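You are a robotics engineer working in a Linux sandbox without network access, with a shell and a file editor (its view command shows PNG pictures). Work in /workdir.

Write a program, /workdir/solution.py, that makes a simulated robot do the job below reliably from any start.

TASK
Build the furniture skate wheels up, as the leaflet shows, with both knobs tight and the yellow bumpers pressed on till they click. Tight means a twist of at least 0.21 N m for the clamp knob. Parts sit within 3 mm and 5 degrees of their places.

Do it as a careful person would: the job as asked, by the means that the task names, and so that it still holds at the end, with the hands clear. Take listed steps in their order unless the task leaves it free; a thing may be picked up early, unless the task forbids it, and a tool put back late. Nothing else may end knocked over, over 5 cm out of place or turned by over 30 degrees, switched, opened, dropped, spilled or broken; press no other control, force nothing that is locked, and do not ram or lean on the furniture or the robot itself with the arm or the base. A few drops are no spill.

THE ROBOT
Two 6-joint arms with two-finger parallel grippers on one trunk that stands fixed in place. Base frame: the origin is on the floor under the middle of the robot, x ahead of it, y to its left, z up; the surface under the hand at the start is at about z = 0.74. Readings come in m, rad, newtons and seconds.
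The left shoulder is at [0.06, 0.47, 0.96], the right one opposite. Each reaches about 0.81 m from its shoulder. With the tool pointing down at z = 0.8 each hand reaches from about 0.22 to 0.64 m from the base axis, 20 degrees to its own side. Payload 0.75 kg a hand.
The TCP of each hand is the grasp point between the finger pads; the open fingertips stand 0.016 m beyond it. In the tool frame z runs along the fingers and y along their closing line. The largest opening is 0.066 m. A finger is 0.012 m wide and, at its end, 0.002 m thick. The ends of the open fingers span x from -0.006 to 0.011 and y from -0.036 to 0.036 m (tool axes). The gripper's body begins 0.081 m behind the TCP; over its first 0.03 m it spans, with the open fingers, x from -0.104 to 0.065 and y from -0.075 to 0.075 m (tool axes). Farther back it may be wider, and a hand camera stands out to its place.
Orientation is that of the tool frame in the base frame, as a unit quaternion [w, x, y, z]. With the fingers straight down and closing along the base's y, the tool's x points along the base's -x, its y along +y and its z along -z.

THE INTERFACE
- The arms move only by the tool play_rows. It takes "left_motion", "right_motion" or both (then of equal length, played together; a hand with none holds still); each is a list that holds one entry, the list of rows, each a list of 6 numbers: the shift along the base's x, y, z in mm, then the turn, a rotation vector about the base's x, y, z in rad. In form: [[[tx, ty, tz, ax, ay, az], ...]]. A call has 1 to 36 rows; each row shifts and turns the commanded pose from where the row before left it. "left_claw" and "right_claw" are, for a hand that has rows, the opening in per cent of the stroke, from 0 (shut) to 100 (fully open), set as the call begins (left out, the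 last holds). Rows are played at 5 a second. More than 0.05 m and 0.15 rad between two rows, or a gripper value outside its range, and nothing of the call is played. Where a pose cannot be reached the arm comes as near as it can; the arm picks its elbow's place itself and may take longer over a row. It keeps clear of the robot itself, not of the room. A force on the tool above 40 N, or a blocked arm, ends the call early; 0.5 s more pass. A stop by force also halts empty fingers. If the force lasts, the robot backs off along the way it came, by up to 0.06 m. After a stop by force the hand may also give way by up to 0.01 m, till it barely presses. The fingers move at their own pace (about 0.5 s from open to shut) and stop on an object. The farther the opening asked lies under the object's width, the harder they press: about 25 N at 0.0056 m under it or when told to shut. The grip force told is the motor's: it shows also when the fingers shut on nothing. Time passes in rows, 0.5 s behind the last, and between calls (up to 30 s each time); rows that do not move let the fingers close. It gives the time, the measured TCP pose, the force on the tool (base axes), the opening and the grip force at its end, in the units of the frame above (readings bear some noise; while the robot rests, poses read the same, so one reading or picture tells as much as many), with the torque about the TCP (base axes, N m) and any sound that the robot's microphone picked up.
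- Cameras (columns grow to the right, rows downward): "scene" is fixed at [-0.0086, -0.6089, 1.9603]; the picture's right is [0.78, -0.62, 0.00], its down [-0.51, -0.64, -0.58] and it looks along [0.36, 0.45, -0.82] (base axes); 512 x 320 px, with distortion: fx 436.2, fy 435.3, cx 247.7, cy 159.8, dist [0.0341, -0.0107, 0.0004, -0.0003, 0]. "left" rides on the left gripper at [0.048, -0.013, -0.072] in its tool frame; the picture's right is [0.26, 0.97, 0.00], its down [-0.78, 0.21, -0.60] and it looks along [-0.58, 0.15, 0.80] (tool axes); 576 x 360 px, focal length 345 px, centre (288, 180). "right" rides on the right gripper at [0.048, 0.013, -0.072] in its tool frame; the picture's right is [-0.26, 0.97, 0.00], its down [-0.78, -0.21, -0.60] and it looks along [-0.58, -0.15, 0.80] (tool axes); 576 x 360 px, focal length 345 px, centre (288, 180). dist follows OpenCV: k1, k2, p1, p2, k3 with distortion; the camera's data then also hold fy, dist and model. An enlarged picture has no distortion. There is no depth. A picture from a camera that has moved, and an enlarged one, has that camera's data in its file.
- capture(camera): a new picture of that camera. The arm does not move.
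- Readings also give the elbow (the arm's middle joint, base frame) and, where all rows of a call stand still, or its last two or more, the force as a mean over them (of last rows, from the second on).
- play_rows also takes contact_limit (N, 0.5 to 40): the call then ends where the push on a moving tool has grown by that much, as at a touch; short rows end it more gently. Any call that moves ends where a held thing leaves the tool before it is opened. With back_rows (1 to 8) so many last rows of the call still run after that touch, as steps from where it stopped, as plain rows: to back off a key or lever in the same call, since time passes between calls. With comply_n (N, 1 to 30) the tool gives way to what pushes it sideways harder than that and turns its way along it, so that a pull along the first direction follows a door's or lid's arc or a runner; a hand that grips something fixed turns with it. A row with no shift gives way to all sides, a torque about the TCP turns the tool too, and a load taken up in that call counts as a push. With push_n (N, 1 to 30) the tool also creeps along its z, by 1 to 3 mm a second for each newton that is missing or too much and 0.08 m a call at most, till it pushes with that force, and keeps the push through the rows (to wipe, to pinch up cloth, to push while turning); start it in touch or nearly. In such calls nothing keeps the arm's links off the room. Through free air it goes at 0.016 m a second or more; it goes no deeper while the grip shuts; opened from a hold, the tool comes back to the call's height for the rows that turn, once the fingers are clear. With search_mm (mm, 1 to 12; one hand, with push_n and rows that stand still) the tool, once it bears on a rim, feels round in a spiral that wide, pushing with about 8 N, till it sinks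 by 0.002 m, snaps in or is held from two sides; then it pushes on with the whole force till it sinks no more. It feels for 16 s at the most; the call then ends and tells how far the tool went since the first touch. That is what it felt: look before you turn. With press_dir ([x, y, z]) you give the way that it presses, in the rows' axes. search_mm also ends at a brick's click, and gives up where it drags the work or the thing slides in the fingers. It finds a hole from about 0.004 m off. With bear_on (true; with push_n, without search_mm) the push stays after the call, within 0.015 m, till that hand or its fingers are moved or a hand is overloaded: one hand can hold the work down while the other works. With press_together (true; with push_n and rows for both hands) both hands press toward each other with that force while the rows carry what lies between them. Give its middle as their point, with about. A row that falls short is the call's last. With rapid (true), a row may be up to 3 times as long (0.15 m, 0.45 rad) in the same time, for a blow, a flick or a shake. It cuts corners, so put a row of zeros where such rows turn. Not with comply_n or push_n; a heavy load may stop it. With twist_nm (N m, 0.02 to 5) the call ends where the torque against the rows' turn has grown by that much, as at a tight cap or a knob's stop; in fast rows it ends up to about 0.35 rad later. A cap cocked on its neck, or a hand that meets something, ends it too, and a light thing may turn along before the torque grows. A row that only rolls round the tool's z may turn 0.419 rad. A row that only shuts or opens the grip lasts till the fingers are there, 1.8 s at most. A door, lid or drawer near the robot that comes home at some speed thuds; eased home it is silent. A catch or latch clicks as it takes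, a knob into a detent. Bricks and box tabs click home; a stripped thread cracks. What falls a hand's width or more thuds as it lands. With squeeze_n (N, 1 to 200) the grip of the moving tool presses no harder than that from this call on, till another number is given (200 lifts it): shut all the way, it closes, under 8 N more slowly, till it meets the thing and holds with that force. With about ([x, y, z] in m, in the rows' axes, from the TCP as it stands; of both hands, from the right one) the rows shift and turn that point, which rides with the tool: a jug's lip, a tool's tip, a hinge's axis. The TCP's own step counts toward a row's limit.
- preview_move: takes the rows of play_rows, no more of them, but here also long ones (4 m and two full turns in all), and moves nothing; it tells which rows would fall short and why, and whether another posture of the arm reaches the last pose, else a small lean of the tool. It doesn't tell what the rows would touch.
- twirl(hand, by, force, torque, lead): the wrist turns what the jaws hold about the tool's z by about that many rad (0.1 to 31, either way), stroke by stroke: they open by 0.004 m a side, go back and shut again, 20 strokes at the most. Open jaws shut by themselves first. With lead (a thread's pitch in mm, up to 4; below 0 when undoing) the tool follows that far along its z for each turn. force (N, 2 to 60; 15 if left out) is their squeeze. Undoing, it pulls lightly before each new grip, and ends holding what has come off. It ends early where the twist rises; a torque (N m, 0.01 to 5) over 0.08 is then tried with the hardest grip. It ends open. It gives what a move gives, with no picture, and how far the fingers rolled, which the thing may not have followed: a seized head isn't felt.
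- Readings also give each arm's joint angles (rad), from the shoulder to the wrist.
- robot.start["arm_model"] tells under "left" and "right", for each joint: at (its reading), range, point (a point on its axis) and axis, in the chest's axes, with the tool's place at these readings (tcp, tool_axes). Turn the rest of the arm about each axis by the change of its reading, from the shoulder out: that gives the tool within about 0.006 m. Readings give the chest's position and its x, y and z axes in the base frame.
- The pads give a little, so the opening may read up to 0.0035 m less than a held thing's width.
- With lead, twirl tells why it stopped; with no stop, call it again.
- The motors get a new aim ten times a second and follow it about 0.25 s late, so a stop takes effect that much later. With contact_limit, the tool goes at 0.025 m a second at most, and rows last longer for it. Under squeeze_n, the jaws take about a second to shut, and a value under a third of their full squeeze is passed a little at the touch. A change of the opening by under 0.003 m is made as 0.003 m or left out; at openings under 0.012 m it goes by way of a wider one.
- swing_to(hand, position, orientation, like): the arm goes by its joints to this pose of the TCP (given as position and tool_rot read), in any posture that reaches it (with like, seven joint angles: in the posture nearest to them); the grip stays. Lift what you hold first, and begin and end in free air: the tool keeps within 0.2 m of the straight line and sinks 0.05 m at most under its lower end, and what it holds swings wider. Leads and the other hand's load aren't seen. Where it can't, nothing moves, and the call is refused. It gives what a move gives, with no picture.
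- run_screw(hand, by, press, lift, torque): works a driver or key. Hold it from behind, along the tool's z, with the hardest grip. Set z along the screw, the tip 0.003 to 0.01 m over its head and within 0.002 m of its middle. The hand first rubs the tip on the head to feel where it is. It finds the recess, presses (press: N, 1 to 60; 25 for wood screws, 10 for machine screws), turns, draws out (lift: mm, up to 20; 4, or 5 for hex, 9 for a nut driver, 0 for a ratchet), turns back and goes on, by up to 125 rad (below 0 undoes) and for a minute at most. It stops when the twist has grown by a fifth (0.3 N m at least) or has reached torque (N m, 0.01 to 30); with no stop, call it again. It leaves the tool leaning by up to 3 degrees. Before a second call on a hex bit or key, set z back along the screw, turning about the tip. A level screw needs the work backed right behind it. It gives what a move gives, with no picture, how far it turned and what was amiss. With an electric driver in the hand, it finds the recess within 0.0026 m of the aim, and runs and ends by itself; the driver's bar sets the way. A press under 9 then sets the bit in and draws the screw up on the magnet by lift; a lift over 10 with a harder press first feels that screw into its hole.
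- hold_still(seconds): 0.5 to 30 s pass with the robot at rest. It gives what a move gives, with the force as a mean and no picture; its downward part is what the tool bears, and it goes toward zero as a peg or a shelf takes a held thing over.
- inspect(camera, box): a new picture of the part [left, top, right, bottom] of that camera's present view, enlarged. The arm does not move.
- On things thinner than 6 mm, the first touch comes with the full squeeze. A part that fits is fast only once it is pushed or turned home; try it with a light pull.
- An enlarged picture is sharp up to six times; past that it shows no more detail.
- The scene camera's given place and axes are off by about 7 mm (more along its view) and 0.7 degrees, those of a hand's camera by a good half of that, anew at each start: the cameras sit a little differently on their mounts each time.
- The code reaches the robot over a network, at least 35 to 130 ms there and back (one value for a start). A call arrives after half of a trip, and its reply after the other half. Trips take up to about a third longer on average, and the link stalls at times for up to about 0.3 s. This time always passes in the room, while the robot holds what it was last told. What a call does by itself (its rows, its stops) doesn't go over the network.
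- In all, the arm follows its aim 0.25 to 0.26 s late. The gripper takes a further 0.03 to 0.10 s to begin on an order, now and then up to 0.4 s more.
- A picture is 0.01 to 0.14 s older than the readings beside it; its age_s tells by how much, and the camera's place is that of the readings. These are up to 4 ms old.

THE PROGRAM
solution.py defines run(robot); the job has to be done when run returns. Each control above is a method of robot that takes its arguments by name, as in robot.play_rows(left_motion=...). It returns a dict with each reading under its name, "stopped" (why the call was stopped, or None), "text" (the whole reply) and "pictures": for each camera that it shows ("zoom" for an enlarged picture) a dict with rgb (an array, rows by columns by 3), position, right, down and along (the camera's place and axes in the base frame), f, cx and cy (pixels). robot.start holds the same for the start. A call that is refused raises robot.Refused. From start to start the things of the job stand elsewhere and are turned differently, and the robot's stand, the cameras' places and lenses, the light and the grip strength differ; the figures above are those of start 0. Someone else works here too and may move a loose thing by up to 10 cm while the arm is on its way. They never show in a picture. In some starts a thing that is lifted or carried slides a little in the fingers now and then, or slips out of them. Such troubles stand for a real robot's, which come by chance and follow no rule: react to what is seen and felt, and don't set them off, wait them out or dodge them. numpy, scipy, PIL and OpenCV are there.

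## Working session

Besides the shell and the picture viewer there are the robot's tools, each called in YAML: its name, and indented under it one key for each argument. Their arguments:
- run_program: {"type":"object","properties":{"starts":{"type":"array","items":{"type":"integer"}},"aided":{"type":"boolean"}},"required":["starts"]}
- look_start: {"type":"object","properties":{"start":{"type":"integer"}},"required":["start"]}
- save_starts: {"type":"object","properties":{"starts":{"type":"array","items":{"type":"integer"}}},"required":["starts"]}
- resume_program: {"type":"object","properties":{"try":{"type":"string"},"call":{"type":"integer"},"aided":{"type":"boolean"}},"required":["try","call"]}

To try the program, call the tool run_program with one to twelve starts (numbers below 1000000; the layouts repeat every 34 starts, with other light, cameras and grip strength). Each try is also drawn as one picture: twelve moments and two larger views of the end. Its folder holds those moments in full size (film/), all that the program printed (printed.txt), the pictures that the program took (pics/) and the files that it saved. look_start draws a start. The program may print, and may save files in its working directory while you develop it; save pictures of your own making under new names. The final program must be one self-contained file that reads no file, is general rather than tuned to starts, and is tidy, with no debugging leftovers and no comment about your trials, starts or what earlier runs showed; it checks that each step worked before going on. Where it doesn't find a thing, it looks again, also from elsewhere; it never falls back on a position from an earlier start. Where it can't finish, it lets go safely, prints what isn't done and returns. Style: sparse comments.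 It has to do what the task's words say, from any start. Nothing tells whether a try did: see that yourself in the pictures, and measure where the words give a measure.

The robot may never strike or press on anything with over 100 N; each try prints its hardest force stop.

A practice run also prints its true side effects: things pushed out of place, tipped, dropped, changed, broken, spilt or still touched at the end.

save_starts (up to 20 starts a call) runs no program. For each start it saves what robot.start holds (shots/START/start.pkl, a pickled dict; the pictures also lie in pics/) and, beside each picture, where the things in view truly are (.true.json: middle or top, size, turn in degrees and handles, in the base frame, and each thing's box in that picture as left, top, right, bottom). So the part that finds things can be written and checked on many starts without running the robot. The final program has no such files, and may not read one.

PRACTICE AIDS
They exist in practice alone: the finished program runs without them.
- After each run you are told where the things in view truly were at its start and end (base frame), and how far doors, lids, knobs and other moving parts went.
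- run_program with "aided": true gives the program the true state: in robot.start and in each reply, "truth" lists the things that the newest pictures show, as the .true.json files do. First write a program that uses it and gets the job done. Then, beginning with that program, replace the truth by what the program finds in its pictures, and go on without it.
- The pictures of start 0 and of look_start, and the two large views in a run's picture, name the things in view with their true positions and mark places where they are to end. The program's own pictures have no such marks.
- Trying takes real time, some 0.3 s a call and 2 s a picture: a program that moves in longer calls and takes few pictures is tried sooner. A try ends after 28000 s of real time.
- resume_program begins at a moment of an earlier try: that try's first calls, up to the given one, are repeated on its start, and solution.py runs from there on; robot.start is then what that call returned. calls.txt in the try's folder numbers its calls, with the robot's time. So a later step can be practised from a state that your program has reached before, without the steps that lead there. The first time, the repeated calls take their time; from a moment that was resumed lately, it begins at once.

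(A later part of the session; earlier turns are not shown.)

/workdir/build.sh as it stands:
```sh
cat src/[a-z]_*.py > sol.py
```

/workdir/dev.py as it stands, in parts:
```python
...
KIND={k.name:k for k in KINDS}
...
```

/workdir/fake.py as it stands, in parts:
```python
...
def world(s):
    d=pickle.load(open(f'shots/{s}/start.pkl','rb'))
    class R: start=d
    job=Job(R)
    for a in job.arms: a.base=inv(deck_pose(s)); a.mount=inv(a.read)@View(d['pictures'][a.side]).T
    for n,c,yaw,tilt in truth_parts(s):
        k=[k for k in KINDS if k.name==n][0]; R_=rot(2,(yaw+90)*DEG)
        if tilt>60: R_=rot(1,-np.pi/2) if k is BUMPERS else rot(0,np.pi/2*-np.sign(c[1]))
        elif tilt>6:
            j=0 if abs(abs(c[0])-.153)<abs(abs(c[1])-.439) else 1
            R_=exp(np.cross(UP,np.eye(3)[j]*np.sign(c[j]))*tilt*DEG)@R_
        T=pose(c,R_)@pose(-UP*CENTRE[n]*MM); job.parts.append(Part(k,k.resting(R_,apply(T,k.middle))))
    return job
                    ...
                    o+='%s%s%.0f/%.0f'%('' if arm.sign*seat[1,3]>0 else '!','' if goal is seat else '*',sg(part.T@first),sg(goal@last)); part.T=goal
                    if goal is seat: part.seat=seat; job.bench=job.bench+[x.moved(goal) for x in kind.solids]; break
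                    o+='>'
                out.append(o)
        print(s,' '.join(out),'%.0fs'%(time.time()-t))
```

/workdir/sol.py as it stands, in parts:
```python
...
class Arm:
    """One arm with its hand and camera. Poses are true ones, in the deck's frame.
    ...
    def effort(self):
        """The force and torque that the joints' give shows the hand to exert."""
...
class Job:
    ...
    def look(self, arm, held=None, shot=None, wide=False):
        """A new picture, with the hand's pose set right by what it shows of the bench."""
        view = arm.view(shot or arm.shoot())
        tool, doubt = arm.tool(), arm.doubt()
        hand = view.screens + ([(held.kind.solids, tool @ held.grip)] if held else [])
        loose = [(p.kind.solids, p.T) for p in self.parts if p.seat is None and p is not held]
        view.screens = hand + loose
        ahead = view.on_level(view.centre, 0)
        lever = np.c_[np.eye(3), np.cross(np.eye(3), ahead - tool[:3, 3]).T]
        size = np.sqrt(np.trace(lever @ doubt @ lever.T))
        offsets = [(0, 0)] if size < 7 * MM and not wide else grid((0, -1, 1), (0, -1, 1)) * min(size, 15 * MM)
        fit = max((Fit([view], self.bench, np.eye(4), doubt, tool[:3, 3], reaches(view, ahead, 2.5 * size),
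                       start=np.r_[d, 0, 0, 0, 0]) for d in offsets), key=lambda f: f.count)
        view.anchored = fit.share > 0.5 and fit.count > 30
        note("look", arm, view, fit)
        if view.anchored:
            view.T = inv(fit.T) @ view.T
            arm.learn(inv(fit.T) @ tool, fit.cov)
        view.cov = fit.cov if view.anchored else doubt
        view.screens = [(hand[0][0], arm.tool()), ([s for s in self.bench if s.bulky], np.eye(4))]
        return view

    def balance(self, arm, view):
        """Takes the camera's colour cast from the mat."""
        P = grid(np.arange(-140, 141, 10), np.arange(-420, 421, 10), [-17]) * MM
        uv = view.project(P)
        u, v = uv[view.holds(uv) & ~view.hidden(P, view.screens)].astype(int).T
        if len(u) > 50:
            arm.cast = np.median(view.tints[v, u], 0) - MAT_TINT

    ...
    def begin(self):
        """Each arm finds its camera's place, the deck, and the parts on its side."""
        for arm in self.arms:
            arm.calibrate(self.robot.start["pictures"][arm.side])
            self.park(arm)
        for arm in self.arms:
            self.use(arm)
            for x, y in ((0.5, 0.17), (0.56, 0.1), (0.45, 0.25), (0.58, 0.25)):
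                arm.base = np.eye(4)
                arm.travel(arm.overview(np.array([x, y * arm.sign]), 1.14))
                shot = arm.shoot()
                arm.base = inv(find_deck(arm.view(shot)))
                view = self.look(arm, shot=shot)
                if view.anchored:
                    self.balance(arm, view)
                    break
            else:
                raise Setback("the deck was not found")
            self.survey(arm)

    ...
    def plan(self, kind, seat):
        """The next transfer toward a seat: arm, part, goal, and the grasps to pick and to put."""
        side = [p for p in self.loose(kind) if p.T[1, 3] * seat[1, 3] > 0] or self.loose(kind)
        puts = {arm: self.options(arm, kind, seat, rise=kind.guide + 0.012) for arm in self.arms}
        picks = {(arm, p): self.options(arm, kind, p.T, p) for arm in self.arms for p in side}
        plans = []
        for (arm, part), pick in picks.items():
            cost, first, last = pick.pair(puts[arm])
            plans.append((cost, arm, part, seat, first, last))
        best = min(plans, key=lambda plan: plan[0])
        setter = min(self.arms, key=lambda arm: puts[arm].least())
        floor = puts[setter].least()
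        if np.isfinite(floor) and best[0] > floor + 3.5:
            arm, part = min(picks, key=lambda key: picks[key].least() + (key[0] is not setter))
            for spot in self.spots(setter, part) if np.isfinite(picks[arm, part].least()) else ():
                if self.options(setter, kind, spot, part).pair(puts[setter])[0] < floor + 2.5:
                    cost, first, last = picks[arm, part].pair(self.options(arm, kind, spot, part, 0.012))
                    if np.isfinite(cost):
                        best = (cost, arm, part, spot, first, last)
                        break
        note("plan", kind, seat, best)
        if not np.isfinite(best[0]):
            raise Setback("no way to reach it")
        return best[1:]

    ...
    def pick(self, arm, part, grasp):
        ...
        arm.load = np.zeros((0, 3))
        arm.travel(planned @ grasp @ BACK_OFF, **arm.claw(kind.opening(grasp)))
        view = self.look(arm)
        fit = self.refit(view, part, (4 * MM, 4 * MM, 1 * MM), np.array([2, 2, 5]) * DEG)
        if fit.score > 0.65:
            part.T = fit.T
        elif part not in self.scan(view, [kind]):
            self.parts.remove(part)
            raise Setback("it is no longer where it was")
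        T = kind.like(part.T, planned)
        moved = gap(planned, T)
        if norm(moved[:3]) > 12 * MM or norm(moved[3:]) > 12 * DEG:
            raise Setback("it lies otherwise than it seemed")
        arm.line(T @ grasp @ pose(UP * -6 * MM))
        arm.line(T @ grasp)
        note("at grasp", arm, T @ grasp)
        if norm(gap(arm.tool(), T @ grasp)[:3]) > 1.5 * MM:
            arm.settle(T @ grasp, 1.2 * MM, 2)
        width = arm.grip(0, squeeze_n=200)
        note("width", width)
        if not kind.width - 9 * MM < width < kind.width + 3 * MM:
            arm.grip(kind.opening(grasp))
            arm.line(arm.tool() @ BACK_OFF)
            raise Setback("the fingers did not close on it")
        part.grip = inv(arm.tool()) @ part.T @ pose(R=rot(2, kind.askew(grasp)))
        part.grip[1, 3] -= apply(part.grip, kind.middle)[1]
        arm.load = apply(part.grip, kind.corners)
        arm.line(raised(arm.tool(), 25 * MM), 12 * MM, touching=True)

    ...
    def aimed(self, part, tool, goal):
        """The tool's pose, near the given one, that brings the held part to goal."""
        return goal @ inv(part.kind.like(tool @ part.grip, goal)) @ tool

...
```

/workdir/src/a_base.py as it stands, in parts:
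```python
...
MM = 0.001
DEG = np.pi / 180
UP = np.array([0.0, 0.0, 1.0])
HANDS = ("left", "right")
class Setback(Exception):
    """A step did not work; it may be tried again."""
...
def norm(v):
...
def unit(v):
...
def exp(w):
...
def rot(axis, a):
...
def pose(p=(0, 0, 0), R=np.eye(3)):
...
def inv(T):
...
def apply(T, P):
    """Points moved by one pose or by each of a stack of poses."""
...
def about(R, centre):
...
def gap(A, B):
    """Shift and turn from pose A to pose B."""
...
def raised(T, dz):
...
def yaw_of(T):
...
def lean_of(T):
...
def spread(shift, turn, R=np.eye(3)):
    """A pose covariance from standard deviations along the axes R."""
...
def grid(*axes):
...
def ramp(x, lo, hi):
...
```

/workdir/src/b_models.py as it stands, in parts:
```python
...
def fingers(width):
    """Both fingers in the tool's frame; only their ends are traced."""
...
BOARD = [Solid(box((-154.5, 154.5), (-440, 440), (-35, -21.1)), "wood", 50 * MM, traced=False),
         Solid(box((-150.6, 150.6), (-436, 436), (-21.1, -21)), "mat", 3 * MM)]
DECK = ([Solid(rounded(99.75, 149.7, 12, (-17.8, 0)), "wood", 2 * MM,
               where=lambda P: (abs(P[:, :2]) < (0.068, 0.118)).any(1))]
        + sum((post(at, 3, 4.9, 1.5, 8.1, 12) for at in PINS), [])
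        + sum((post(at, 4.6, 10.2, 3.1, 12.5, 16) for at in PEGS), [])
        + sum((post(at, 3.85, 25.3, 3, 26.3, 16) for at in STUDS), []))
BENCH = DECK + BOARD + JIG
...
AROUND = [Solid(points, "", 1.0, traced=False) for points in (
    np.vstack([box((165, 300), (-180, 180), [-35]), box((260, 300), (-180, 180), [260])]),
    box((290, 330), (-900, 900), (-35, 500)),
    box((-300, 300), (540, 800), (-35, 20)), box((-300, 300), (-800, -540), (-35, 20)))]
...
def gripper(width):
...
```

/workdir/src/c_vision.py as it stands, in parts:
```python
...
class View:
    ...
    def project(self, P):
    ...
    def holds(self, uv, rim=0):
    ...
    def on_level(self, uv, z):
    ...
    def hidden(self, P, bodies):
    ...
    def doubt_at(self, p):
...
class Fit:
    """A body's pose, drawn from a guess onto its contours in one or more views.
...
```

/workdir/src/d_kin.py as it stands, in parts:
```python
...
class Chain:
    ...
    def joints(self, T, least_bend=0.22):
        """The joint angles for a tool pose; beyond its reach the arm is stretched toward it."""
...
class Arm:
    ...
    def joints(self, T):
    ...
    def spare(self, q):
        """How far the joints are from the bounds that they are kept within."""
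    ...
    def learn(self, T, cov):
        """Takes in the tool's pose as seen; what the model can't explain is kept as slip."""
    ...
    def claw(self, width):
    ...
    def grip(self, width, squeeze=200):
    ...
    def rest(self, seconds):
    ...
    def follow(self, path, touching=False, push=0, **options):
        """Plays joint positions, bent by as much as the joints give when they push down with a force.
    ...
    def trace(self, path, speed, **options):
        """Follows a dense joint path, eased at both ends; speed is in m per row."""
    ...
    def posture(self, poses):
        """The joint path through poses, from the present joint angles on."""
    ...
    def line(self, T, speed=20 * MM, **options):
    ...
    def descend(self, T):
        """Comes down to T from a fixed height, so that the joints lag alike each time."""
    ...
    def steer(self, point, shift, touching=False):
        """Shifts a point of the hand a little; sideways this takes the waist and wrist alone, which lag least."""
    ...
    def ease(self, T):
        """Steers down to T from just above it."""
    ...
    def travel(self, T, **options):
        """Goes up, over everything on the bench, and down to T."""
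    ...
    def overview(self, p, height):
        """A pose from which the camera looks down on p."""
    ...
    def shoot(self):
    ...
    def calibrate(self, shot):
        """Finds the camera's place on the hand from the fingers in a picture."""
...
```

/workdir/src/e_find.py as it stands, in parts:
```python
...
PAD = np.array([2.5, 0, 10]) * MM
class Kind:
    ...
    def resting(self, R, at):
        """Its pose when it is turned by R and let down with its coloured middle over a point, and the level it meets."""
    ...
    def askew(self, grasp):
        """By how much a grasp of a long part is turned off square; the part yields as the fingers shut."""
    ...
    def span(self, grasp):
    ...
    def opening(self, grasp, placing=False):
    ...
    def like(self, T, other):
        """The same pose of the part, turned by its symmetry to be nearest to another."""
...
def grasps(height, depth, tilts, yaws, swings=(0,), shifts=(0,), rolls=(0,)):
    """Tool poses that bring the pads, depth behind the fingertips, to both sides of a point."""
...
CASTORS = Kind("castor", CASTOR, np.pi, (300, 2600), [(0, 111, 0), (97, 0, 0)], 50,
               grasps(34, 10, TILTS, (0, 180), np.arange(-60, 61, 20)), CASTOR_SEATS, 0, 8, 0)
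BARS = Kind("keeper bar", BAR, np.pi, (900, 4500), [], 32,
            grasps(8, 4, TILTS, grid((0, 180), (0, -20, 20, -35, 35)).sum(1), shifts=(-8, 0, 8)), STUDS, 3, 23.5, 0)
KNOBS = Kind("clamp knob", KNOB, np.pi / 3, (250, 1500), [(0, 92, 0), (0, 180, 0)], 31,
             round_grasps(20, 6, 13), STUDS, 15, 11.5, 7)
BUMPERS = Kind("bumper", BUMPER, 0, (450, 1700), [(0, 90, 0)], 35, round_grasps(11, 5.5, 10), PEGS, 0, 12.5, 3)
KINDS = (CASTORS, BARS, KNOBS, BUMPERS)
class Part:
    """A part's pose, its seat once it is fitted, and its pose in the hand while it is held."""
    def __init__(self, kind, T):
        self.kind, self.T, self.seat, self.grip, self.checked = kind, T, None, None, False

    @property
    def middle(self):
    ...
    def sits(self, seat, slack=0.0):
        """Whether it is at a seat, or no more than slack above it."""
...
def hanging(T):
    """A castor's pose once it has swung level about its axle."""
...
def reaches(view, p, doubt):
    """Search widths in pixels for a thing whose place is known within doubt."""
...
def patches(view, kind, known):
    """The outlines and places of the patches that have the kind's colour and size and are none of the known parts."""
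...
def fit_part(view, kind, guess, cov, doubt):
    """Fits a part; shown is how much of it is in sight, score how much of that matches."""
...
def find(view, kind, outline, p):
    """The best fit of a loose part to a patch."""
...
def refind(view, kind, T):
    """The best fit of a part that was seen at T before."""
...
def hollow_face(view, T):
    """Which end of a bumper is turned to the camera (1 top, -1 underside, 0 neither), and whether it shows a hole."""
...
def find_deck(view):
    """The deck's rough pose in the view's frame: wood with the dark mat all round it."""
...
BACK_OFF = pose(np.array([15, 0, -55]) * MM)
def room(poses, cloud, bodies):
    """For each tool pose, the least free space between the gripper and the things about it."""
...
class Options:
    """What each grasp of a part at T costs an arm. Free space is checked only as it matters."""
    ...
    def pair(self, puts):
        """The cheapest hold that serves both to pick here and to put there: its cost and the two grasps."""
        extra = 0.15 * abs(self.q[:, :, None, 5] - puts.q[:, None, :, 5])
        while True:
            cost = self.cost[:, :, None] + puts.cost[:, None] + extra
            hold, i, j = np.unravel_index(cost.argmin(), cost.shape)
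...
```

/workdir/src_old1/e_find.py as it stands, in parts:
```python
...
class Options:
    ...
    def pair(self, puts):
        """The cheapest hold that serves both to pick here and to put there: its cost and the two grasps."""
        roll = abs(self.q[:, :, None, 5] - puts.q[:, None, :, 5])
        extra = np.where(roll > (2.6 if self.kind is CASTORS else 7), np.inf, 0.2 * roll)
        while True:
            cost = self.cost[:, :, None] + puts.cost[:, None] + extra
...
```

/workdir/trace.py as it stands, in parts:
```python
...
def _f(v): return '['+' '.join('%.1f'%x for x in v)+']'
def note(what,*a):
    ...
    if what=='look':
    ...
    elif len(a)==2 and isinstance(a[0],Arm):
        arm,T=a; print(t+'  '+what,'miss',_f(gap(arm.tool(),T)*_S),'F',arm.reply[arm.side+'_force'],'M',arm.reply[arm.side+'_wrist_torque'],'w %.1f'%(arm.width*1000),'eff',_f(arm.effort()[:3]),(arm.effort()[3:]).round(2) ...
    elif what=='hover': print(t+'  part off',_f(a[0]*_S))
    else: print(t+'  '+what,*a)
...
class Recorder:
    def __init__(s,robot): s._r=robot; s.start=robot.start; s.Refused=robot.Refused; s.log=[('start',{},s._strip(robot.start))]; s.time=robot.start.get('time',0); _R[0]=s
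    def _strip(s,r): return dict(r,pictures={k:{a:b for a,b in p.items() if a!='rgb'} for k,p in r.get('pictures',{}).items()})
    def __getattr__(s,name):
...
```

```bash
cd /workdir; python3 - <<'E'
s=open('/workdir/src/e_find.py').read()
s=s.replace('''        extra = 0.15 * abs(self.q[:, :, None, 5] - puts.q[:, None, :, 5])
''','''        roll = abs(self.q[:, :, None, 5] - puts.q[:, None, :, 5])
        extra = 0.15 * roll + (self.kind is CASTORS) * 2 * ramp(roll, 2.2, 3)
''')
open('/workdir/src/e_find.py','w').write(s)
E
cat > src/f_job.py <<'E'


# ---------------------------------------------------------------- the job

MAT_TINT = np.array([-0.01, -0.10])
SURVEY = np.array([(-90, 300), (60, 300), (-20, 420), (130, 400), (-170, 250), (110, 200), (-120, 430),
                   (-40, 90), (90, 80), (-190, 80), (-260, 330), (20, 520)]) * MM
TIGHT = 0.45


def note(*words):
    pass


class Eyes:
    """Keeps track of the bench and of the parts on it."""

    def __init__(self, robot):
        self.robot = robot
        self.arms = [Arm(robot, side) for side in HANDS]
        self.parts, self.bench, self.active = [], BENCH, None

    def loose(self, kind=None):
        held = [arm.held for arm in self.arms]
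        return [p for p in self.parts if kind in (None, p.kind) and p.seat is None and p not in held]

    def use(self, arm):
        if self.active not in (None, arm):
            self.park(self.active)
        self.active = arm

    def park(self, arm):
        q = np.array([-0.15 * arm.sign, -0.25, 1.9, 0, 1.35, np.clip(arm.q[5], -2.7, 2.7)])
        arm.travel(arm.tool(q))

    def look(self, arm, shot=None):
        """A new picture, with the hand's pose set right by what it shows of the bench."""
        view = arm.view(shot or arm.shoot())
        tool, doubt, pair = arm.tool(), arm.doubt(), view.screens[0][0]
        view.screens += [(p.kind.solids, p.T) for p in self.loose()]
        if arm.held:
            view.screens.append((arm.held.kind.solids, tool @ arm.held.grip))
        view.pivot, view.cov, ahead = tool[:3, 3], doubt, view.on_level(view.centre, 0)
        size = np.sqrt(np.trace(view.doubt_at(ahead)[:3, :3]))
        offsets = [(0, 0)] if size < 7 * MM else grid((0, -1, 1), (0, -1, 1)) * min(size, 15 * MM)
        fit = max((Fit([view], self.bench, np.eye(4), doubt, view.pivot, reaches(view, ahead, 2.5 * size),
                       start=np.r_[d, 0, 0, 0, 0]) for d in offsets), key=lambda f: f.count)
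        view.anchored = fit.share > 0.45 and fit.count > 30
        note("look", arm, view, fit)
        if view.anchored:
            view.T, view.cov = inv(fit.T) @ view.T, fit.cov
            arm.learn(inv(fit.T) @ tool, fit.cov)
        view.screens = [(pair, arm.tool()), ([s for s in self.bench if s.bulky], np.eye(4))]
        return view

    def balance(self, arm, view):
        """Takes the camera's colour cast from the mat."""
        P = grid(np.arange(-140, 141, 10), np.arange(-420, 421, 10), [-20]) * MM
        uv = view.project(P)
        u, v = uv[view.holds(uv) & ~view.hidden(P, view.screens)].astype(int).T
        if len(u) > 50:
            arm.cast = np.median(view.tints[v, u], 0) - MAT_TINT

    def scan(self, view, known=()):
        """Brings the list of loose parts up to date, but for the known ones; returns those that the view shows."""
        seen = list(known)
        for kind in KINDS:
            done = [p for p in self.parts if p.kind is kind and (p.seat is not None or p in known)]
            for outline, p in patches(view, kind, done):
                if not view.holds(outline, 2).all() and any(norm(q.middle - p) < 0.05 for q in self.loose(kind)):
                    continue
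                fit = find(view, kind, outline, p)
                note("found", kind, view, fit)
                if fit.score > (0.6 if fit.shown > 0.95 else 0.8) and fit.shown > 0.7:
                    seen.append(self.enter(kind, fit, known))
        for part in self.loose():
            if part not in seen and self.gone(view, part):
                note("gone", part.kind.name, part.middle)
                self.parts.remove(part)
        return seen

    def gone(self, view, part):
        P = apply(part.T, part.kind.solids[0].corners[::5] / 2 + part.kind.middle / 2)
        uv, others = view.project(P), [(p.kind.solids, p.T) for p in self.loose() if p is not part]
        if not view.holds(uv, 15).all() or view.hidden(P, view.screens + others).any():
            return False
        u, v = uv.astype(int).T
        return view.maps[part.kind.colour][v, u].mean() < 0.08

    def enter(self, kind, fit, known):
        new = Part(kind, fit.T)
        new.rank = fit.rank + fit.shown
        for part in self.loose(kind):
            if norm(part.middle - new.middle) < 26 * MM:
                same = norm(part.middle - new.middle) < 8 * MM
                if part not in known and not (same and part.rank > new.rank):
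                    part.T, part.rank, part.checked = new.T, new.rank, False
                return part
        self.parts.append(new)
        return new

    def update(self, view, part):
        """Finds a part again about where it was; tells whether it is there."""
        fit = refind(view, part.kind, part.T)
        note("refit", part.kind, view, fit)
        if fit.score > 0.62:
            part.T, part.rank = fit.T, 3
        return fit.score > 0.62

    def begin(self):
        """Each arm finds its camera's place, the deck, and the parts on its side."""
        for arm in self.arms:
            calibrated = arm.calibrate(self.robot.start["pictures"][arm.side])
            self.park(arm)
            if not calibrated:
                arm.calibrate(arm.shoot())
        for arm in self.arms:
            self.use(arm)
            for x, y in ((0.5, 0.17), (0.56, 0.1), (0.45, 0.25), (0.58, 0.25)):
                arm.base = np.eye(4)
                arm.travel(arm.overview(np.array([x, y * arm.sign]), 1.14))
                shot = arm.shoot()
                arm.base = inv(find_deck(arm.view(shot)))
                view = self.look(arm, shot)
                if view.anchored:
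                    self.balance(arm, view)
                    break
            else:
                raise Setback("the deck was not found")
            for n, at in enumerate(SURVEY[:7]):
                here = [p.kind for p in self.parts if p.T[1, 3] * arm.sign > 0]
                if n >= 2 and all(2 * here.count(kind) >= len(kind.seats) for kind in KINDS):
                    break
                self.survey(arm, at * (1, arm.sign))

    def survey(self, arm, at):
        self.use(arm)
        arm.travel(arm.overview(at, 0.28), **arm.claw(0.066))
        return self.scan(self.look(arm))

    def search(self, kind, near):
        """Looks about a point, and then all over the bench, until another part of a kind shows."""
        known = self.loose(kind)
        places = sorted(np.vstack([SURVEY, SURVEY * (1, -1)]), key=lambda at: (at[1] * near[1] < 0, norm(at - near[:2])))
        for at in [near[:2]] + places:
            self.survey(self.arms[int(at[1] < 0)], at)
            if any(p not in known for p in self.loose(kind)):
                return

    def check_ends(self, arm, part):
        """Looks at an end of a fallen bumper, to tell on which side its hole is."""
        poses = (part.T @ BUMPERS.grasps[::2] @ pose(np.array([60, 0, -100]) * MM)).reshape(-1, 4, 4)
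        facing = abs(unit(apply(poses, arm.mount[:3, 3]) - part.middle) @ part.T[:3, 2])
        cost = abs(facing - 0.8) + abs(poses[:, 2, 1]) + (1 + poses[:, 2, 2]) / 2
        fine = (arm.spare(arm.joints(poses)) > 0.05) & (apply(poses, gripper(0.066)[::4])[..., 2].min(1) > 0.03)
        self.use(arm)
        for T in poses[fine][np.argsort(cost[fine])][:30:10]:
            if room(T[None], gripper(0.066), self.obstacles(part)) > 0:
                arm.travel(T, **arm.claw(0.066))
                view = self.look(arm)
                if not self.update(view, part):
                    break
                self.orient(view, part)
                if part.checked:
                    break
        part.checked = True

    def orient(self, view, part):
        end, hole = hollow_face(view, part.T)
        if end and hole != (end < 0):
            part.T = part.T @ about(rot(0, np.pi), BUMPERS.middle)
        part.checked |= end != 0

    def obstacles(self, part=None):
        fixed = [s for s in self.bench + AROUND if s not in BOARD + DECK[:1]]
        return [(fixed, np.eye(4))] + [(p.kind.solids, p.T) for p in self.loose() if p is not part]


class Planner(Eyes):
    """Chooses the arm, the part and the grasp."""

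    def options(self, arm, part, T=None, guide=0.0):
        return Options(arm, part.kind, part.T if T is None else T, self.obstacles(part), T is not None, guide)

    def spots(self, arm, part):
        """Poses on free, flat places in which to set a part down for a new grasp, the handiest first."""
        kind, shoulder = part.kind, apply(arm.base, arm.chain.shoulder)
        P = np.vstack([grid(np.arange(-100, 101, 40), np.r_[-380:-200:40, 220:390:40], [0]),
                       grid([-215], np.arange(-360, 361, 60), [0]), grid((-50, 0, 50), [0], [0])]) * MM
        P = [p for p in P if all(norm((p - q.middle)[:2]) > kind.radius + q.kind.radius + 12 * MM
                                 for q in self.parts if q is not part)]
        P.sort(key=lambda p: abs(norm((p - shoulder)[:2]) - 0.47) + 0.2 * norm(p - part.middle))
        stances = [(np.eye(3), (30, -30, 60, -60, 0) if kind.period == np.pi else (0,))]
        if lean_of(part.T) > 1:
            stances += [(R, (180, 150, 210, 90, -90)) for R in kind.falls[:1] if kind is not CASTORS]
            stances += [(rot(1, a), (0, 180)) for a in (15 * DEG,) if kind is CASTORS]
        for R, turns in stances:
            for p in P[:8]:
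                heading = np.arctan2(p[1] - shoulder[1], p[0] - shoulder[0])
                for turn in turns:
                    yield kind.resting(rot(2, heading + arm.sign * turn * DEG) @ R, p)[0]

    def plan(self, kind, seat):
        """The next transfer toward a seat: arm, part, goal, and the grasps to pick and to put."""
        loose = self.loose(kind)
        for parts in [p for p in loose if p.T[1, 3] * seat[1, 3] > 0], loose:
            best = self.cheapest(parts, seat)
            if np.isfinite(best[0]):
                note("plan", kind, seat, best)
                return best[1:]
        raise Setback("no way was found to bring it there")

    def cheapest(self, parts, seat):
        best, staged = (np.inf,), []
        for part in parts:
            for arm in self.arms:
                picks, puts = self.options(arm, part), self.options(arm, part, seat, part.kind.guide)
                cost, first, last = picks.pair(puts)
                best = min(best, (cost + part.setbacks, arm, part, seat, first, last), key=lambda plan: plan[0])
                staged.append((picks, puts, arm, part))
        if not staged:
            return best
        floor, puts, setter = min(((puts.least(), puts, arm) for _, puts, arm, _ in staged), key=lambda s: s[0])
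        for picks, _, arm, part in sorted(staged, key=lambda s: s[0].least() + s[3].setbacks + (s[2] is not setter)):
            least = picks.least() + floor + part.setbacks + 2.5 + 3 * part.moves
            for spot in self.spots(setter, part):
                if best[0] <= least + 1:
                    break
                cost, first, last = picks.pair(self.options(arm, part, spot))
                if cost + floor + 2.5 < best[0]:
                    onward = min(self.options(setter, part, spot).pair(puts)[0], 20 + 10 * lean_of(spot))
                    cost += onward + part.setbacks + 1.5 + 3 * part.moves
                    best = min(best, (cost, arm, part, spot, first, last), key=lambda plan: plan[0])
        return best

    def sweep(self, arm, knob, seat):
        """The longest clockwise stroke about a knob, as poses of the tool in the seat's frame."""
        best, bodies = [], self.obstacles(knob)
        for tilt in sorted(range(-50, 51, 5), key=abs):
            poses = grasps(19, 6, [tilt], np.arange(720, 0, -10))[0]
            q = arm.joints(seat @ poses)
            fine = (arm.spare(q) > 0.05) & (arm.spare(arm.joints(raised(seat @ poses, 20 * MM))) > 0.01)
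            fine &= abs(np.diff(q, axis=0, prepend=q[:1])).max(1) < 0.6
            if fine.any():
                fine[fine] = room(seat @ poses[fine], gripper(46 * MM), bodies) > 0
            runs = ndimage.label(fine)[0]
            for k in range(1, runs.max() + 1):
                run = poses[runs == k]
                n = min(len(run) if len(run) < 7 else (len(run) - 1) // 6 * 6 + 1, 19)
                if n > len(best):
                    best = run[(len(run) - n) // 2:][:n]
        return best


class Job(Planner):
    """Handles the parts."""

    def pick(self, arm, part, grasp):
        kind, planned = part.kind, part.T
        self.use(arm)
        arm.travel(planned @ grasp @ BACK_OFF, **arm.claw(kind.opening(grasp)))
        view = self.look(arm)
        there = self.update(view, part)
        if part not in self.scan(view, [part] * there):
            if part in self.parts:
                self.parts.remove(part)
            self.lost = planned[:3, 3]
            raise Setback("it is no longer where it was")
        if kind is BUMPERS:
            self.orient(view, part)
        T = kind.like(part.T, planned)
        moved, target = gap(planned, T), T @ grasp
        if (norm(moved[:3]) > 12 * MM or norm(moved[3:]) > 12 * DEG or arm.spare(arm.joints(target)) < -0.04
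                or room(target[None], gripper(kind.opening(grasp)), self.obstacles(part)) < -3 * MM):
            raise Setback("it lies otherwise than it seemed")
        arm.line(raised(target, 6 * MM))
        arm.ease(target)
        width = arm.grip(0)
        note("width", width)
        if not -9 * MM < width - kind.span(grasp) < 3 * MM:
            arm.grip(kind.opening(grasp))
            arm.line(arm.tool() @ BACK_OFF)
            raise Setback("the fingers did not close on it")
        part.grip = inv(arm.tool()) @ T @ pose(R=rot(2, kind.askew(grasp)))
        part.grip[1, 3] -= apply(part.grip @ grasp, PAD)[1]
        arm.held, part.origin = part, arm.tool()
        arm.line(raised(arm.tool(), 25 * MM), 12 * MM, touching=True)

    def in_hand(self, arm):
        """Looks where the hand is and how the part sits in the fingers."""
        part, kind = arm.held, arm.held.kind
        if arm.width < 12 * MM:
            raise Setback("it slipped out of the fingers")
        view = self.look(arm)
        tool = arm.tool()
        guess, axes = tool @ part.grip, tool[:3, :3]
        turn = (4 if kind.period == np.pi else 2) * DEG
        fits = [fit_part(view, kind, T, spread(np.array([2.5, 1, 2.5]) * MM, turn, axes), 4 * MM)
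                for T in [guess] + [hanging(guess)] * (kind is CASTORS)]
        if max(f.score for f in fits) < 0.7:
            pivots = [about(exp(axes[:, 1] * a * DEG), apply(tool, PAD)) for a in (0, -15, 15, -30, 30)]
            wide = spread(np.array([6, 1.5, 6]) * MM, np.array([5, 10, 5]) * DEG, axes)
            for T in pivots:
                fits.append(fit_part(view, kind, T @ guess, wide, 9 * MM))
                fits[-1].score -= 0.08
        fit = max(fits, key=lambda f: f.score)
        note("held", kind, view, fit)
        if fit.score > 0.4:
            part.grip = inv(tool) @ fit.T
        return fit.score > 0.4

    def aimed(self, arm, tool, goal):
        """The tool's pose, near the given one, that brings the held part to goal."""
        return goal @ inv(arm.held.kind.like(tool @ arm.held.grip, goal)) @ tool

    def miss(self, arm, goal):
        return arm.held.kind.miss(arm.tool() @ arm.held.grip, goal)

    def align(self, arm, goal, height):
        """Brings the held part square over its goal."""
        kind, hover = arm.held.kind, raised(goal, height)
        for n in range(4):
            target = self.aimed(arm, arm.tool(), goal)
            if (arm.spare(arm.joints(target)) < -0.06
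                    or room(target[None], gripper(arm.width), self.obstacles()) < -3.5 * MM):
                raise Setback("it has shifted too far in the fingers")
            arm.descend(raised(target, height))
            seen = self.in_hand(arm)
            miss = self.miss(arm, hover)
            note("hover", miss)
            square = norm(miss[3:]) < ((1.3 if kind.period == np.pi else 2.5) + 0.4 * n) * DEG
            if seen and square and norm(miss[:2]) < 4 * MM and miss[2] < 6 * MM:
                return
        raise Setback("it could not be brought over its place")

    def lower(self, arm, goal, guide):
        """Lets the held part down in steps, steered until it meets its pins; returns the height that is left."""
        miss, waits = self.miss(arm, goal)[:3], 0
        asked = -miss[2]
        while asked > -2.5 * MM and -miss[2] - asked < 5 * MM and -miss[2] > 0.3 * MM:
            height = -miss[2]
            free = height > guide + 1.2 * MM
            step = min((7 if not -6 * MM < height - guide < 14 * MM else 4) * MM, asked + 2.6 * MM)
            if guide and free and height < guide + 6 * MM and norm(miss[:2]) > 1.1 * MM and waits < 3:
                step, waits = 0.6 * MM, waits + 1
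            arm.steer(apply(arm.tool(), arm.held.grip[:3, 3]), np.r_[0.8 * free * miss[:2], -step], height - step < guide + MM)
            miss, asked = self.miss(arm, goal)[:3], asked - step
            if -miss[2] > guide + 3 * MM:
                asked = max(asked, -miss[2] - 3 * MM)
            note("step", miss, asked)
        return -miss[2]

    def insert(self, arm, seat):
        kind = arm.held.kind
        goal, guide = raised(seat, kind.rest), kind.guide - kind.rest
        for n in range(5):
            self.align(arm, goal, guide + 12 * MM)
            left = self.lower(arm, goal, guide)
            if left < (min(3 * MM, guide / 2) if n < 2 else guide - 2.5 * MM):
                return
            arm.line(raised(arm.tool(), guide - left + 25 * MM), 10 * MM, touching=True)
            self.in_hand(arm)
        raise Setback("it does not go onto its pins")

    def release(self, arm):
        """Lets go, backs off and looks where the part has come to rest."""
        part, arm.held = arm.held, None
        part.T = arm.tool() @ part.grip
        arm.grip(arm.width + 12 * MM)
        arm.line(arm.tool() @ BACK_OFF, 12 * MM, touching=True)
        view = self.look(arm)
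        if not self.update(view, part) and part not in self.scan(view):
            if part in self.parts:
                self.parts.remove(part)
            self.lost = part.middle
            raise Setback("it is not where it was put")

    def transfer(self, arm, part, goal, first, last, seat):
        kind = part.kind
        self.pick(arm, part, first)
        guide = kind.guide if goal is seat else 0
        if kind is CASTORS and abs(part.T[2, 0]) < 0.5:
            part.grip = inv(goal @ last) @ hanging(goal @ last @ part.grip)
        arm.travel(self.aimed(arm, goal @ last, raised(goal, guide + 40 * MM)))
        self.in_hand(arm)
        if goal is seat:
            self.insert(arm, seat)
            if kind is BUMPERS:
                part.home = self.press(arm)
            if kind is KNOBS:
                self.start_thread(arm, seat)
        else:
            part.moves += 1
            arm.descend(self.aimed(arm, arm.tool(), raised(goal, 10 * MM)))
            self.lower(arm, goal, 0)
        self.release(arm)

    def press(self, arm):
        """Pushes straight down, ever harder, until the bumper snaps home."""
        here = np.array([arm.q] * 2)
        for force in range(10, 35, 4):
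            stopped = arm.follow(here, True, (force - 2, force), may_stop=True)
            note("press", force, arm.sounds)
            if stopped or arm.sounds:
                break
        if not stopped:
            arm.follow(np.array([arm.q] * 2), True, (force / 2, 0))
        return "snap" in arm.sounds or "click" in arm.sounds

    def press_on_top(self, bumper, seat):
        """Presses a bumper that sits on its peg with the shut fingertips."""
        puts = [self.options(arm, bumper, seat) for arm in self.arms]
        arm, put = min(zip(self.arms, puts), key=lambda pair: pair[1].least())
        R = put.poses.reshape(-1, 4, 4)[put.cost.argmin(), :3, :3]
        target = pose(apply(seat, UP * 23 * MM) - R @ (3 * MM, 0, 16 * MM), R)
        self.use(arm)
        arm.travel(raised(target, 40 * MM), **arm.claw(0))
        self.look(arm)
        arm.descend(raised(target, 8 * MM))
        arm.ease(raised(target, -2 * MM))
        bumper.home = self.press(arm)
        arm.line(arm.tool() @ BACK_OFF, touching=True)
        arm.grip(0.05)
        self.update(self.look(arm), bumper)

    def start_thread(self, arm, seat):
        """Gives the knob, just set on its stud, a first part of a turn."""
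        poses = seat @ pose(R=rot(2, -np.arange(5, 65, 5) * DEG)) @ inv(seat) @ arm.tool()
        fine = (arm.spare(arm.joints(poses)) > 0.02) & (room(poses, gripper(43 * MM), self.obstacles()) > 0)
        poses = poses[np.logical_and.accumulate(fine)]
        note("start", len(poses) * 5)
        if len(poses):
            arm.trace(arm.posture(poses), 10 * MM, touching=True, push=3)

    def tighten(self, arm, seat):
        """Turns on in small steps with the full grip; tells whether the twist became high enough."""
        arm.grip(0)
        start = arm.tool()
        for angle in np.arange(3, 40, 3) * DEG:
            T = seat @ pose(R=rot(2, -angle)) @ inv(seat) @ start
            if arm.spare(arm.joints(T)) < -0.02:
                break
            arm.follow(arm.posture(T[None])[1:], True)
            note("twist", arm, T)
            if arm.roll_torque > TIGHT:
                return True
        return False

    def screw(self, knob, seat):
        """Runs a knob down its stud, stroke by stroke, and tightens it."""
        arm, stroke = max(((arm, self.sweep(arm, knob, seat)) for arm in self.arms), key=lambda pair: len(pair[1]))
        if len(stroke) < 3:
            raise Setback("there is no room to turn it")
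        self.use(arm)
        arm.travel(raised(seat, 45 * MM) @ stroke[0], **arm.claw(46 * MM))
        sweep, unseen = (len(stroke) - 1) * 10, np.inf
        note("sweep", arm.side, sweep, np.arccos(-stroke[0][2, 2]) / DEG)
        for _ in range(3600 // sweep):
            if unseen >= 360:
                unseen = 0
                if not (self.update(self.look(arm), knob) and knob.sits(seat, 10 * MM)):
                    raise Setback("it has come off its stud")
            poses = raised(seat, np.clip(knob.T[2, 3] - seat[2, 3] - MM, 0, 6 * MM)) @ stroke
            arm.line(raised(poses[0], 5 * MM), 10 * MM)
            arm.ease(poses[0])
            if 22 * MM < arm.grip(0, 10) < 35 * MM:
                stopped = arm.trace(arm.posture(poses[1:]), 20 * MM, touching=True, push=2, may_stop=True, twist_nm=0.15)
                note("stroke", arm, poses[-1])
                unseen += sweep
                knob.home = (stopped or arm.roll_torque > 0.15) and self.tighten(arm, seat)
            else:
                unseen = np.inf
            arm.grip(46 * MM)
            if knob.home:
                arm.line(raised(arm.tool(), 30 * MM), 12 * MM, touching=True)
                self.update(self.look(arm), knob)
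                return
            back = poses[:norm(gap(arm.tool()[None], poses)[:, 3:]).argmin() + 1][::-1]
            arm.trace(arm.posture(raised(back, np.minimum(np.arange(1, len(back) + 1) * 7, 20) * MM)), 30 * MM)
        raise Setback("it does not come tight")

    def recover(self):
        """After a setback: puts back what the hand holds and notes what it has dropped."""
        arm = self.active
        arm.rest(1.0)
        part = arm.held
        if part and arm.width < 12 * MM:
            self.parts.remove(part)
            self.lost, arm.held = arm.tool()[:3, 3], None
        elif part:
            part.setbacks += 1
            arm.travel(raised(part.origin, 25 * MM))
            arm.descend(raised(part.origin, 12 * MM))
            self.lower(arm, part.origin @ part.grip, 0)
            self.release(arm)
        else:
            arm.grip(max(arm.width + 6 * MM, 46 * MM))

    def advance(self, kind, seat):
        """Takes the next step toward filling a seat."""
        part = next((p for p in self.loose(kind) if p.sits(seat, kind.rest and kind.rest + 2 * MM)), None)
        if self.lost is not None or not self.loose(kind):
            near, self.lost = seat[:3, 3] * (0, 3, 0) if self.lost is None else self.lost, None
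            self.search(kind, near)
        elif not part:
            arm, part, goal, first, last = self.plan(kind, seat)
            if kind is BUMPERS and lean_of(part.T) > 1 and not part.checked:
                self.check_ends(arm, part)
            else:
                arm.sounds, part.home = "", False
                self.transfer(arm, part, goal, first, last, seat)
        elif kind is KNOBS and not part.home:
            self.screw(part, seat)
        elif kind is BUMPERS and not part.home:
            self.press_on_top(part, seat)
        elif kind is KNOBS and not part.sits(seat, MM):
            raise Setback("it is tight, but not down on its bar")
        else:
            part.seat = seat
            part.T = kind.like(seat, part.T)
            self.bench = self.bench + [s.moved(part.T) for s in kind.solids]

    def vacant(self, kind):
        return [seat for seat in kind.seats if not any(p.seat is seat for p in self.parts)]

    def build(self):
        self.lost = None
        self.begin()
        for kind in KINDS:
            seats = sorted(kind.seats, key=lambda T: (-T[1, 3] * self.active.sign, -T[0, 3]))
            for _ in range(10 + 6 * len(seats)):
                try:
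                    self.advance(kind, seats[0])
                except Setback as why:
                    print("%s: %s" % (kind.name, why))
                    if "no way" in str(why):
                        seats = seats[1:] + seats[:1]
                    try:
                        self.recover()
                    except Setback as why:
                        print("%s: %s" % (kind.name, why))
                seats = [seat for seat in seats if any(seat is T for T in self.vacant(kind))]
                if not seats:
                    break
            else:
                raise Setback("a %s could not be fitted" % kind.name)
        self.park(self.active)


def run(robot):
    Job(robot).build()
E
python3 - <<'E'
s=open('/workdir/src/e_find.py').read()
s=s.replace('''        self.kind, self.T, self.seat, self.grip, self.checked = kind, T, None, None, False
''','''        self.kind, self.T, self.seat, self.grip, self.origin = kind, T, None, None, None
        self.rank, self.moves, self.setbacks, self.checked, self.home = 0.0, 0, 0, False, False
''')
open('/workdir/src/e_find.py','w').write(s)
s=open('/workdir/trace.py').read()
s=s.replace(""",'eff',_f(arm.effort()[:3]),(arm.effort()[3:]).round(2).tolist())""",""",'roll %.2f'%arm.roll_torque)""")
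s=s.replace("""    elif what=='hover':""","""    elif what=='step': print(t+'  step',_f(a[0]*1000),'asked %.1f'%(a[1]*1000))
    elif what=='hover':""")
open('/workdir/trace.py','w').write(s)
s=open('/workdir/fake.py').read()
s=s.replace("k.resting(R_,apply(T,k.middle))))","k.resting(R_,apply(T,k.middle))[0]))")
s=s.replace("if goal is seat: part.seat=seat;","part.moves+=1\n                    if goal is seat: part.seat=seat;")
s=s.replace("                out.append(o)","                if kind is KNOBS: o+='s%d'%max(10*len(job.sweep(a,part,seat))-10 for a in job.arms)\n                out.append(o)")
open('/workdir/fake.py','w').write(s)
E
sh build.sh; (python3 fake.py 0 9 11 17 27 28 32 > v/a.txt 2>&1 & python3 fake.py 12 29 14 6 4 23 1 > v/b.txt 2>&1; wait); cat v/a.txt v/b.txt
```

```text
0 c30/36 c15/15 c30/30 cXXX k25/25 k20/20 K20/20s120 K20/20s120 b30/30 b10/10 b25/25 b15/15 9s
9 c30/36 c15/15 c30/30 c23/10 k15/15 k20/20 K25/25s120 K20/20s120 b30/30 b20/20 b25/25 b10/10 10s
11 c30/36 c48/45 c40/44 c44/20 k10/25 k30/30 K25/25s60 K*-15/15>-37/55s50 b40/40 b15/15 b45/45 b15/15 15s
17 c35/40 c!30/30 c30/30 cXXX k30/30 k15/15 K30/30s60 K15/15s180 b40/40 b15/15 b20/20 b15/15 10s
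27 c40/44 c25/15 c36/36 c40/21 k35/35 k13/25 K30/30s60 K25/25s60 b40/40 b15/15 b40/40 b15/15 8s
28 c40/40 c25/15 c40/44 c44/20 k25/25 k30/30 K25/25s60 K30/30s50 b40/40 b15/15 b40/40 b20/20 8s
32 c30/36 c32/25 c25/25 c22/10 k25/25 k10/10 K20/20s120 K20/20s120 b30/30 b15/15 b25/25 b10/10 9s
12 c35/40 c32/25 c25/25 c15/15 k!*28/10>30/30 kXXX K30/30s60 K20/20s180 b40/40 b10/10 b20/20 b15/15 10s
29 c30/36 c20/20 c40/44 c32/25 k20/20 kXXX K25/25s60 K30/30s50 b40/40 b-40/50 b45/45 b15/15 8s
14 c30/30 c15/15 c30/36 c22/22 k20/20 k25/25 K15/15s120 K*15/13>-47/45s120 b25/25 b-7/30 b35/35 b20/20 16s
6 c35/40 c44/40 cXXX c30/36 k30/30 kXXX K25/25s60 KXXXs-10 b45/45 b15/15 bXXX b25/25 7s
4 c35/40 c25/25 c25/25 c25/15 k30/30 k25/25 K30/30s60 K15/15s180 b40/40 b15/15 b20/20 b-42/50 10s
23 c*15/25>!30/36 c25/32 c20/20 c15/15 k*20/20>!25/25 k25/25 K40/40s60 K20/20s180 b45/45 b15/15 b20/20 b*15/15>-40/50 22s
1 c30/36 c25/25 c30/30 c15/15 k15/15 k20/20 K25/25s120 K20/20s120 b13/40 b15/15 b25/25 b10/10 4s
```

```bash
cd /workdir; cat > t.py <<'E'
from fake import *
import sys
for s,kn,side in ((0,'castor',-1),(17,'castor',-1),(12,'keeper bar',-1),(29,'keeper bar',-1)):
    job=world(s); kind=KIND[kn]; arm=job.arms[1]
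    print(s,[(p.kind.name[:3],(p.middle*1000).round().astype(int).tolist(),round(yaw_of(p.T)/DEG),round(lean_of(p.T)/DEG)) for p in job.parts if p.middle[1]*side>0],'shoulder',apply(arm.base,arm.chain.shoulder).round(3).tolist())
    if kind is BARS: job.parts=[p for p in job.parts if p.kind is not CASTORS]
    for p in job.loose(kind):
        if p.middle[1]*side<0: continue
        o=job.options(arm,p); n=o.open.sum(); fr=None
        if n:
            P=o.poses[o.open]; cl=np.array([gripper(w) for w in o.widths[o.open]])
            fr=[[round(x*1000,1) for x in np.sort(np.minimum(room(P,cl,b),room(P@BACK_OFF,cl,b)))[::-1][:3]] for b in ([],o.own,o.bodies[:1],o.bodies[1:])]
        print('   ',(p.middle*1000).round(),'reachable',n,'least',o.least(),fr)
E
python3 t.py
```

```text
0 [('cas', [-15, -235, 13], 0, 0), ('cas', [175, -298, 7], 91, 22), ('kee', [74, -298, -15], -3, 0), ('bum', [-126, -228, -11], 32, 0), ('bum', [-59, -321, -11], 175, 0), ('cla', [76, -235, -2], -145, 0)] shoulder [-0.475, -0.45, 0.185]
    [ -15. -235.   13.] reachable 145 least 0.16484009187030474 [[np.float64(23.9), np.float64(23.8), np.float64(23.8)], [np.float64(6.4), np.float64(6.4), np.float64(6.4)], [np.float64(23.9), np.float64(23.8), np.float64(23.8)], [np.float64(23.9), np.float64(23.8), np.float64(23.8)]]
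    [ 175. -298.    7.] reachable 31 least inf [[np.float64(-1.1), np.float64(-1.2), np.float64(-1.3)], [np.float64(-3.0), np.float64(-3.0), np.float64(-3.0)], [np.float64(-1.1), np.float64(-1.2), np.float64(-1.3)], [np.float64(-1.1), np.float64(-1.2), np.float64(-1.3)]]
17 [('cas', [-15, -235, 13], 0, 0), ('cas', [121, -387, 13], 175, 0), ('kee', [2, -395, -15], 92, 0), ('bum', [-176, -222, -25], 38, 0), ('bum', [-55, -314, -11], -57, 0), ('cla', [58, -263, -2], 67, 0)] shoulder [-0.475, -0.4, 0.185]
    [ -15. -235.   13.] reachable 160 least 0.16445417941573648 [[np.float64(23.8), np.float64(23.8), np.float64(23.8)], [np.float64(6.4), np.float64(6.4), np.float64(6.4)], [np.float64(23.8), np.float64(23.8), np.float64(23.8)], [np.float64(23.8), np.float64(23.8), np.float64(23.8)]]
    [ 121. -387.   13.] reachable 102 least 0.34276311472839305 [[np.float64(23.4), np.float64(23.3), np.float64(23.3)], [np.float64(6.4), np.float64(6.4), np.float64(6.4)], [np.float64(23.4), np.float64(23.3), np.float64(23.3)], [np.float64(23.4), np.float64(23.3), np.float64(23.3)]]
12 [('cas', [-21, -247, 13], -83, 0), ('cas', [60, -303, 13], -82, 0), ('kee', [110, -443, -16], 32, 21), ('bum', [-112, -242, -11], -138, 0), ('bum', [-83, -321, -11], -85, 0), ('cla', [143, -357, -2], 43, 0)] shoulder [-0.475, -0.4, 0.185]
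    [ 110. -443.  -16.] reachable 239 least 1.0471396792457672 [[np.float64(10.5), np.float64(10.3), np.float64(10.2)], [np.float64(7.5), np.float64(7.3), np.float64(7.1)], [np.float64(7.1), np.float64(5.1), np.float64(5.0)], [np.float64(10.5), np.float64(10.3), np.float64(10.2)]]
29 [('cas', [126, -414, 13], -63, 0), ('cas', [95, -235, 13], 0, 0), ('kee', [167, -320, -18], -34, 14), ('bum', [-76, -420, -11], 0, 0), ('bum', [-53, -318, -11], 21, 0), ('cla', [-4, -246, -2], 54, 0)] shoulder [-0.525, -0.5, 0.185]
    [ 167. -320.  -18.] reachable 17 least inf [[np.float64(7.5), np.float64(6.6), np.float64(5.4)], [np.float64(-3.2), np.float64(-3.9), np.float64(-4.5)], [np.float64(7.5), np.float64(6.6), np.float64(5.4)], [np.float64(7.5), np.float64(6.6), np.float64(5.4)]]
```

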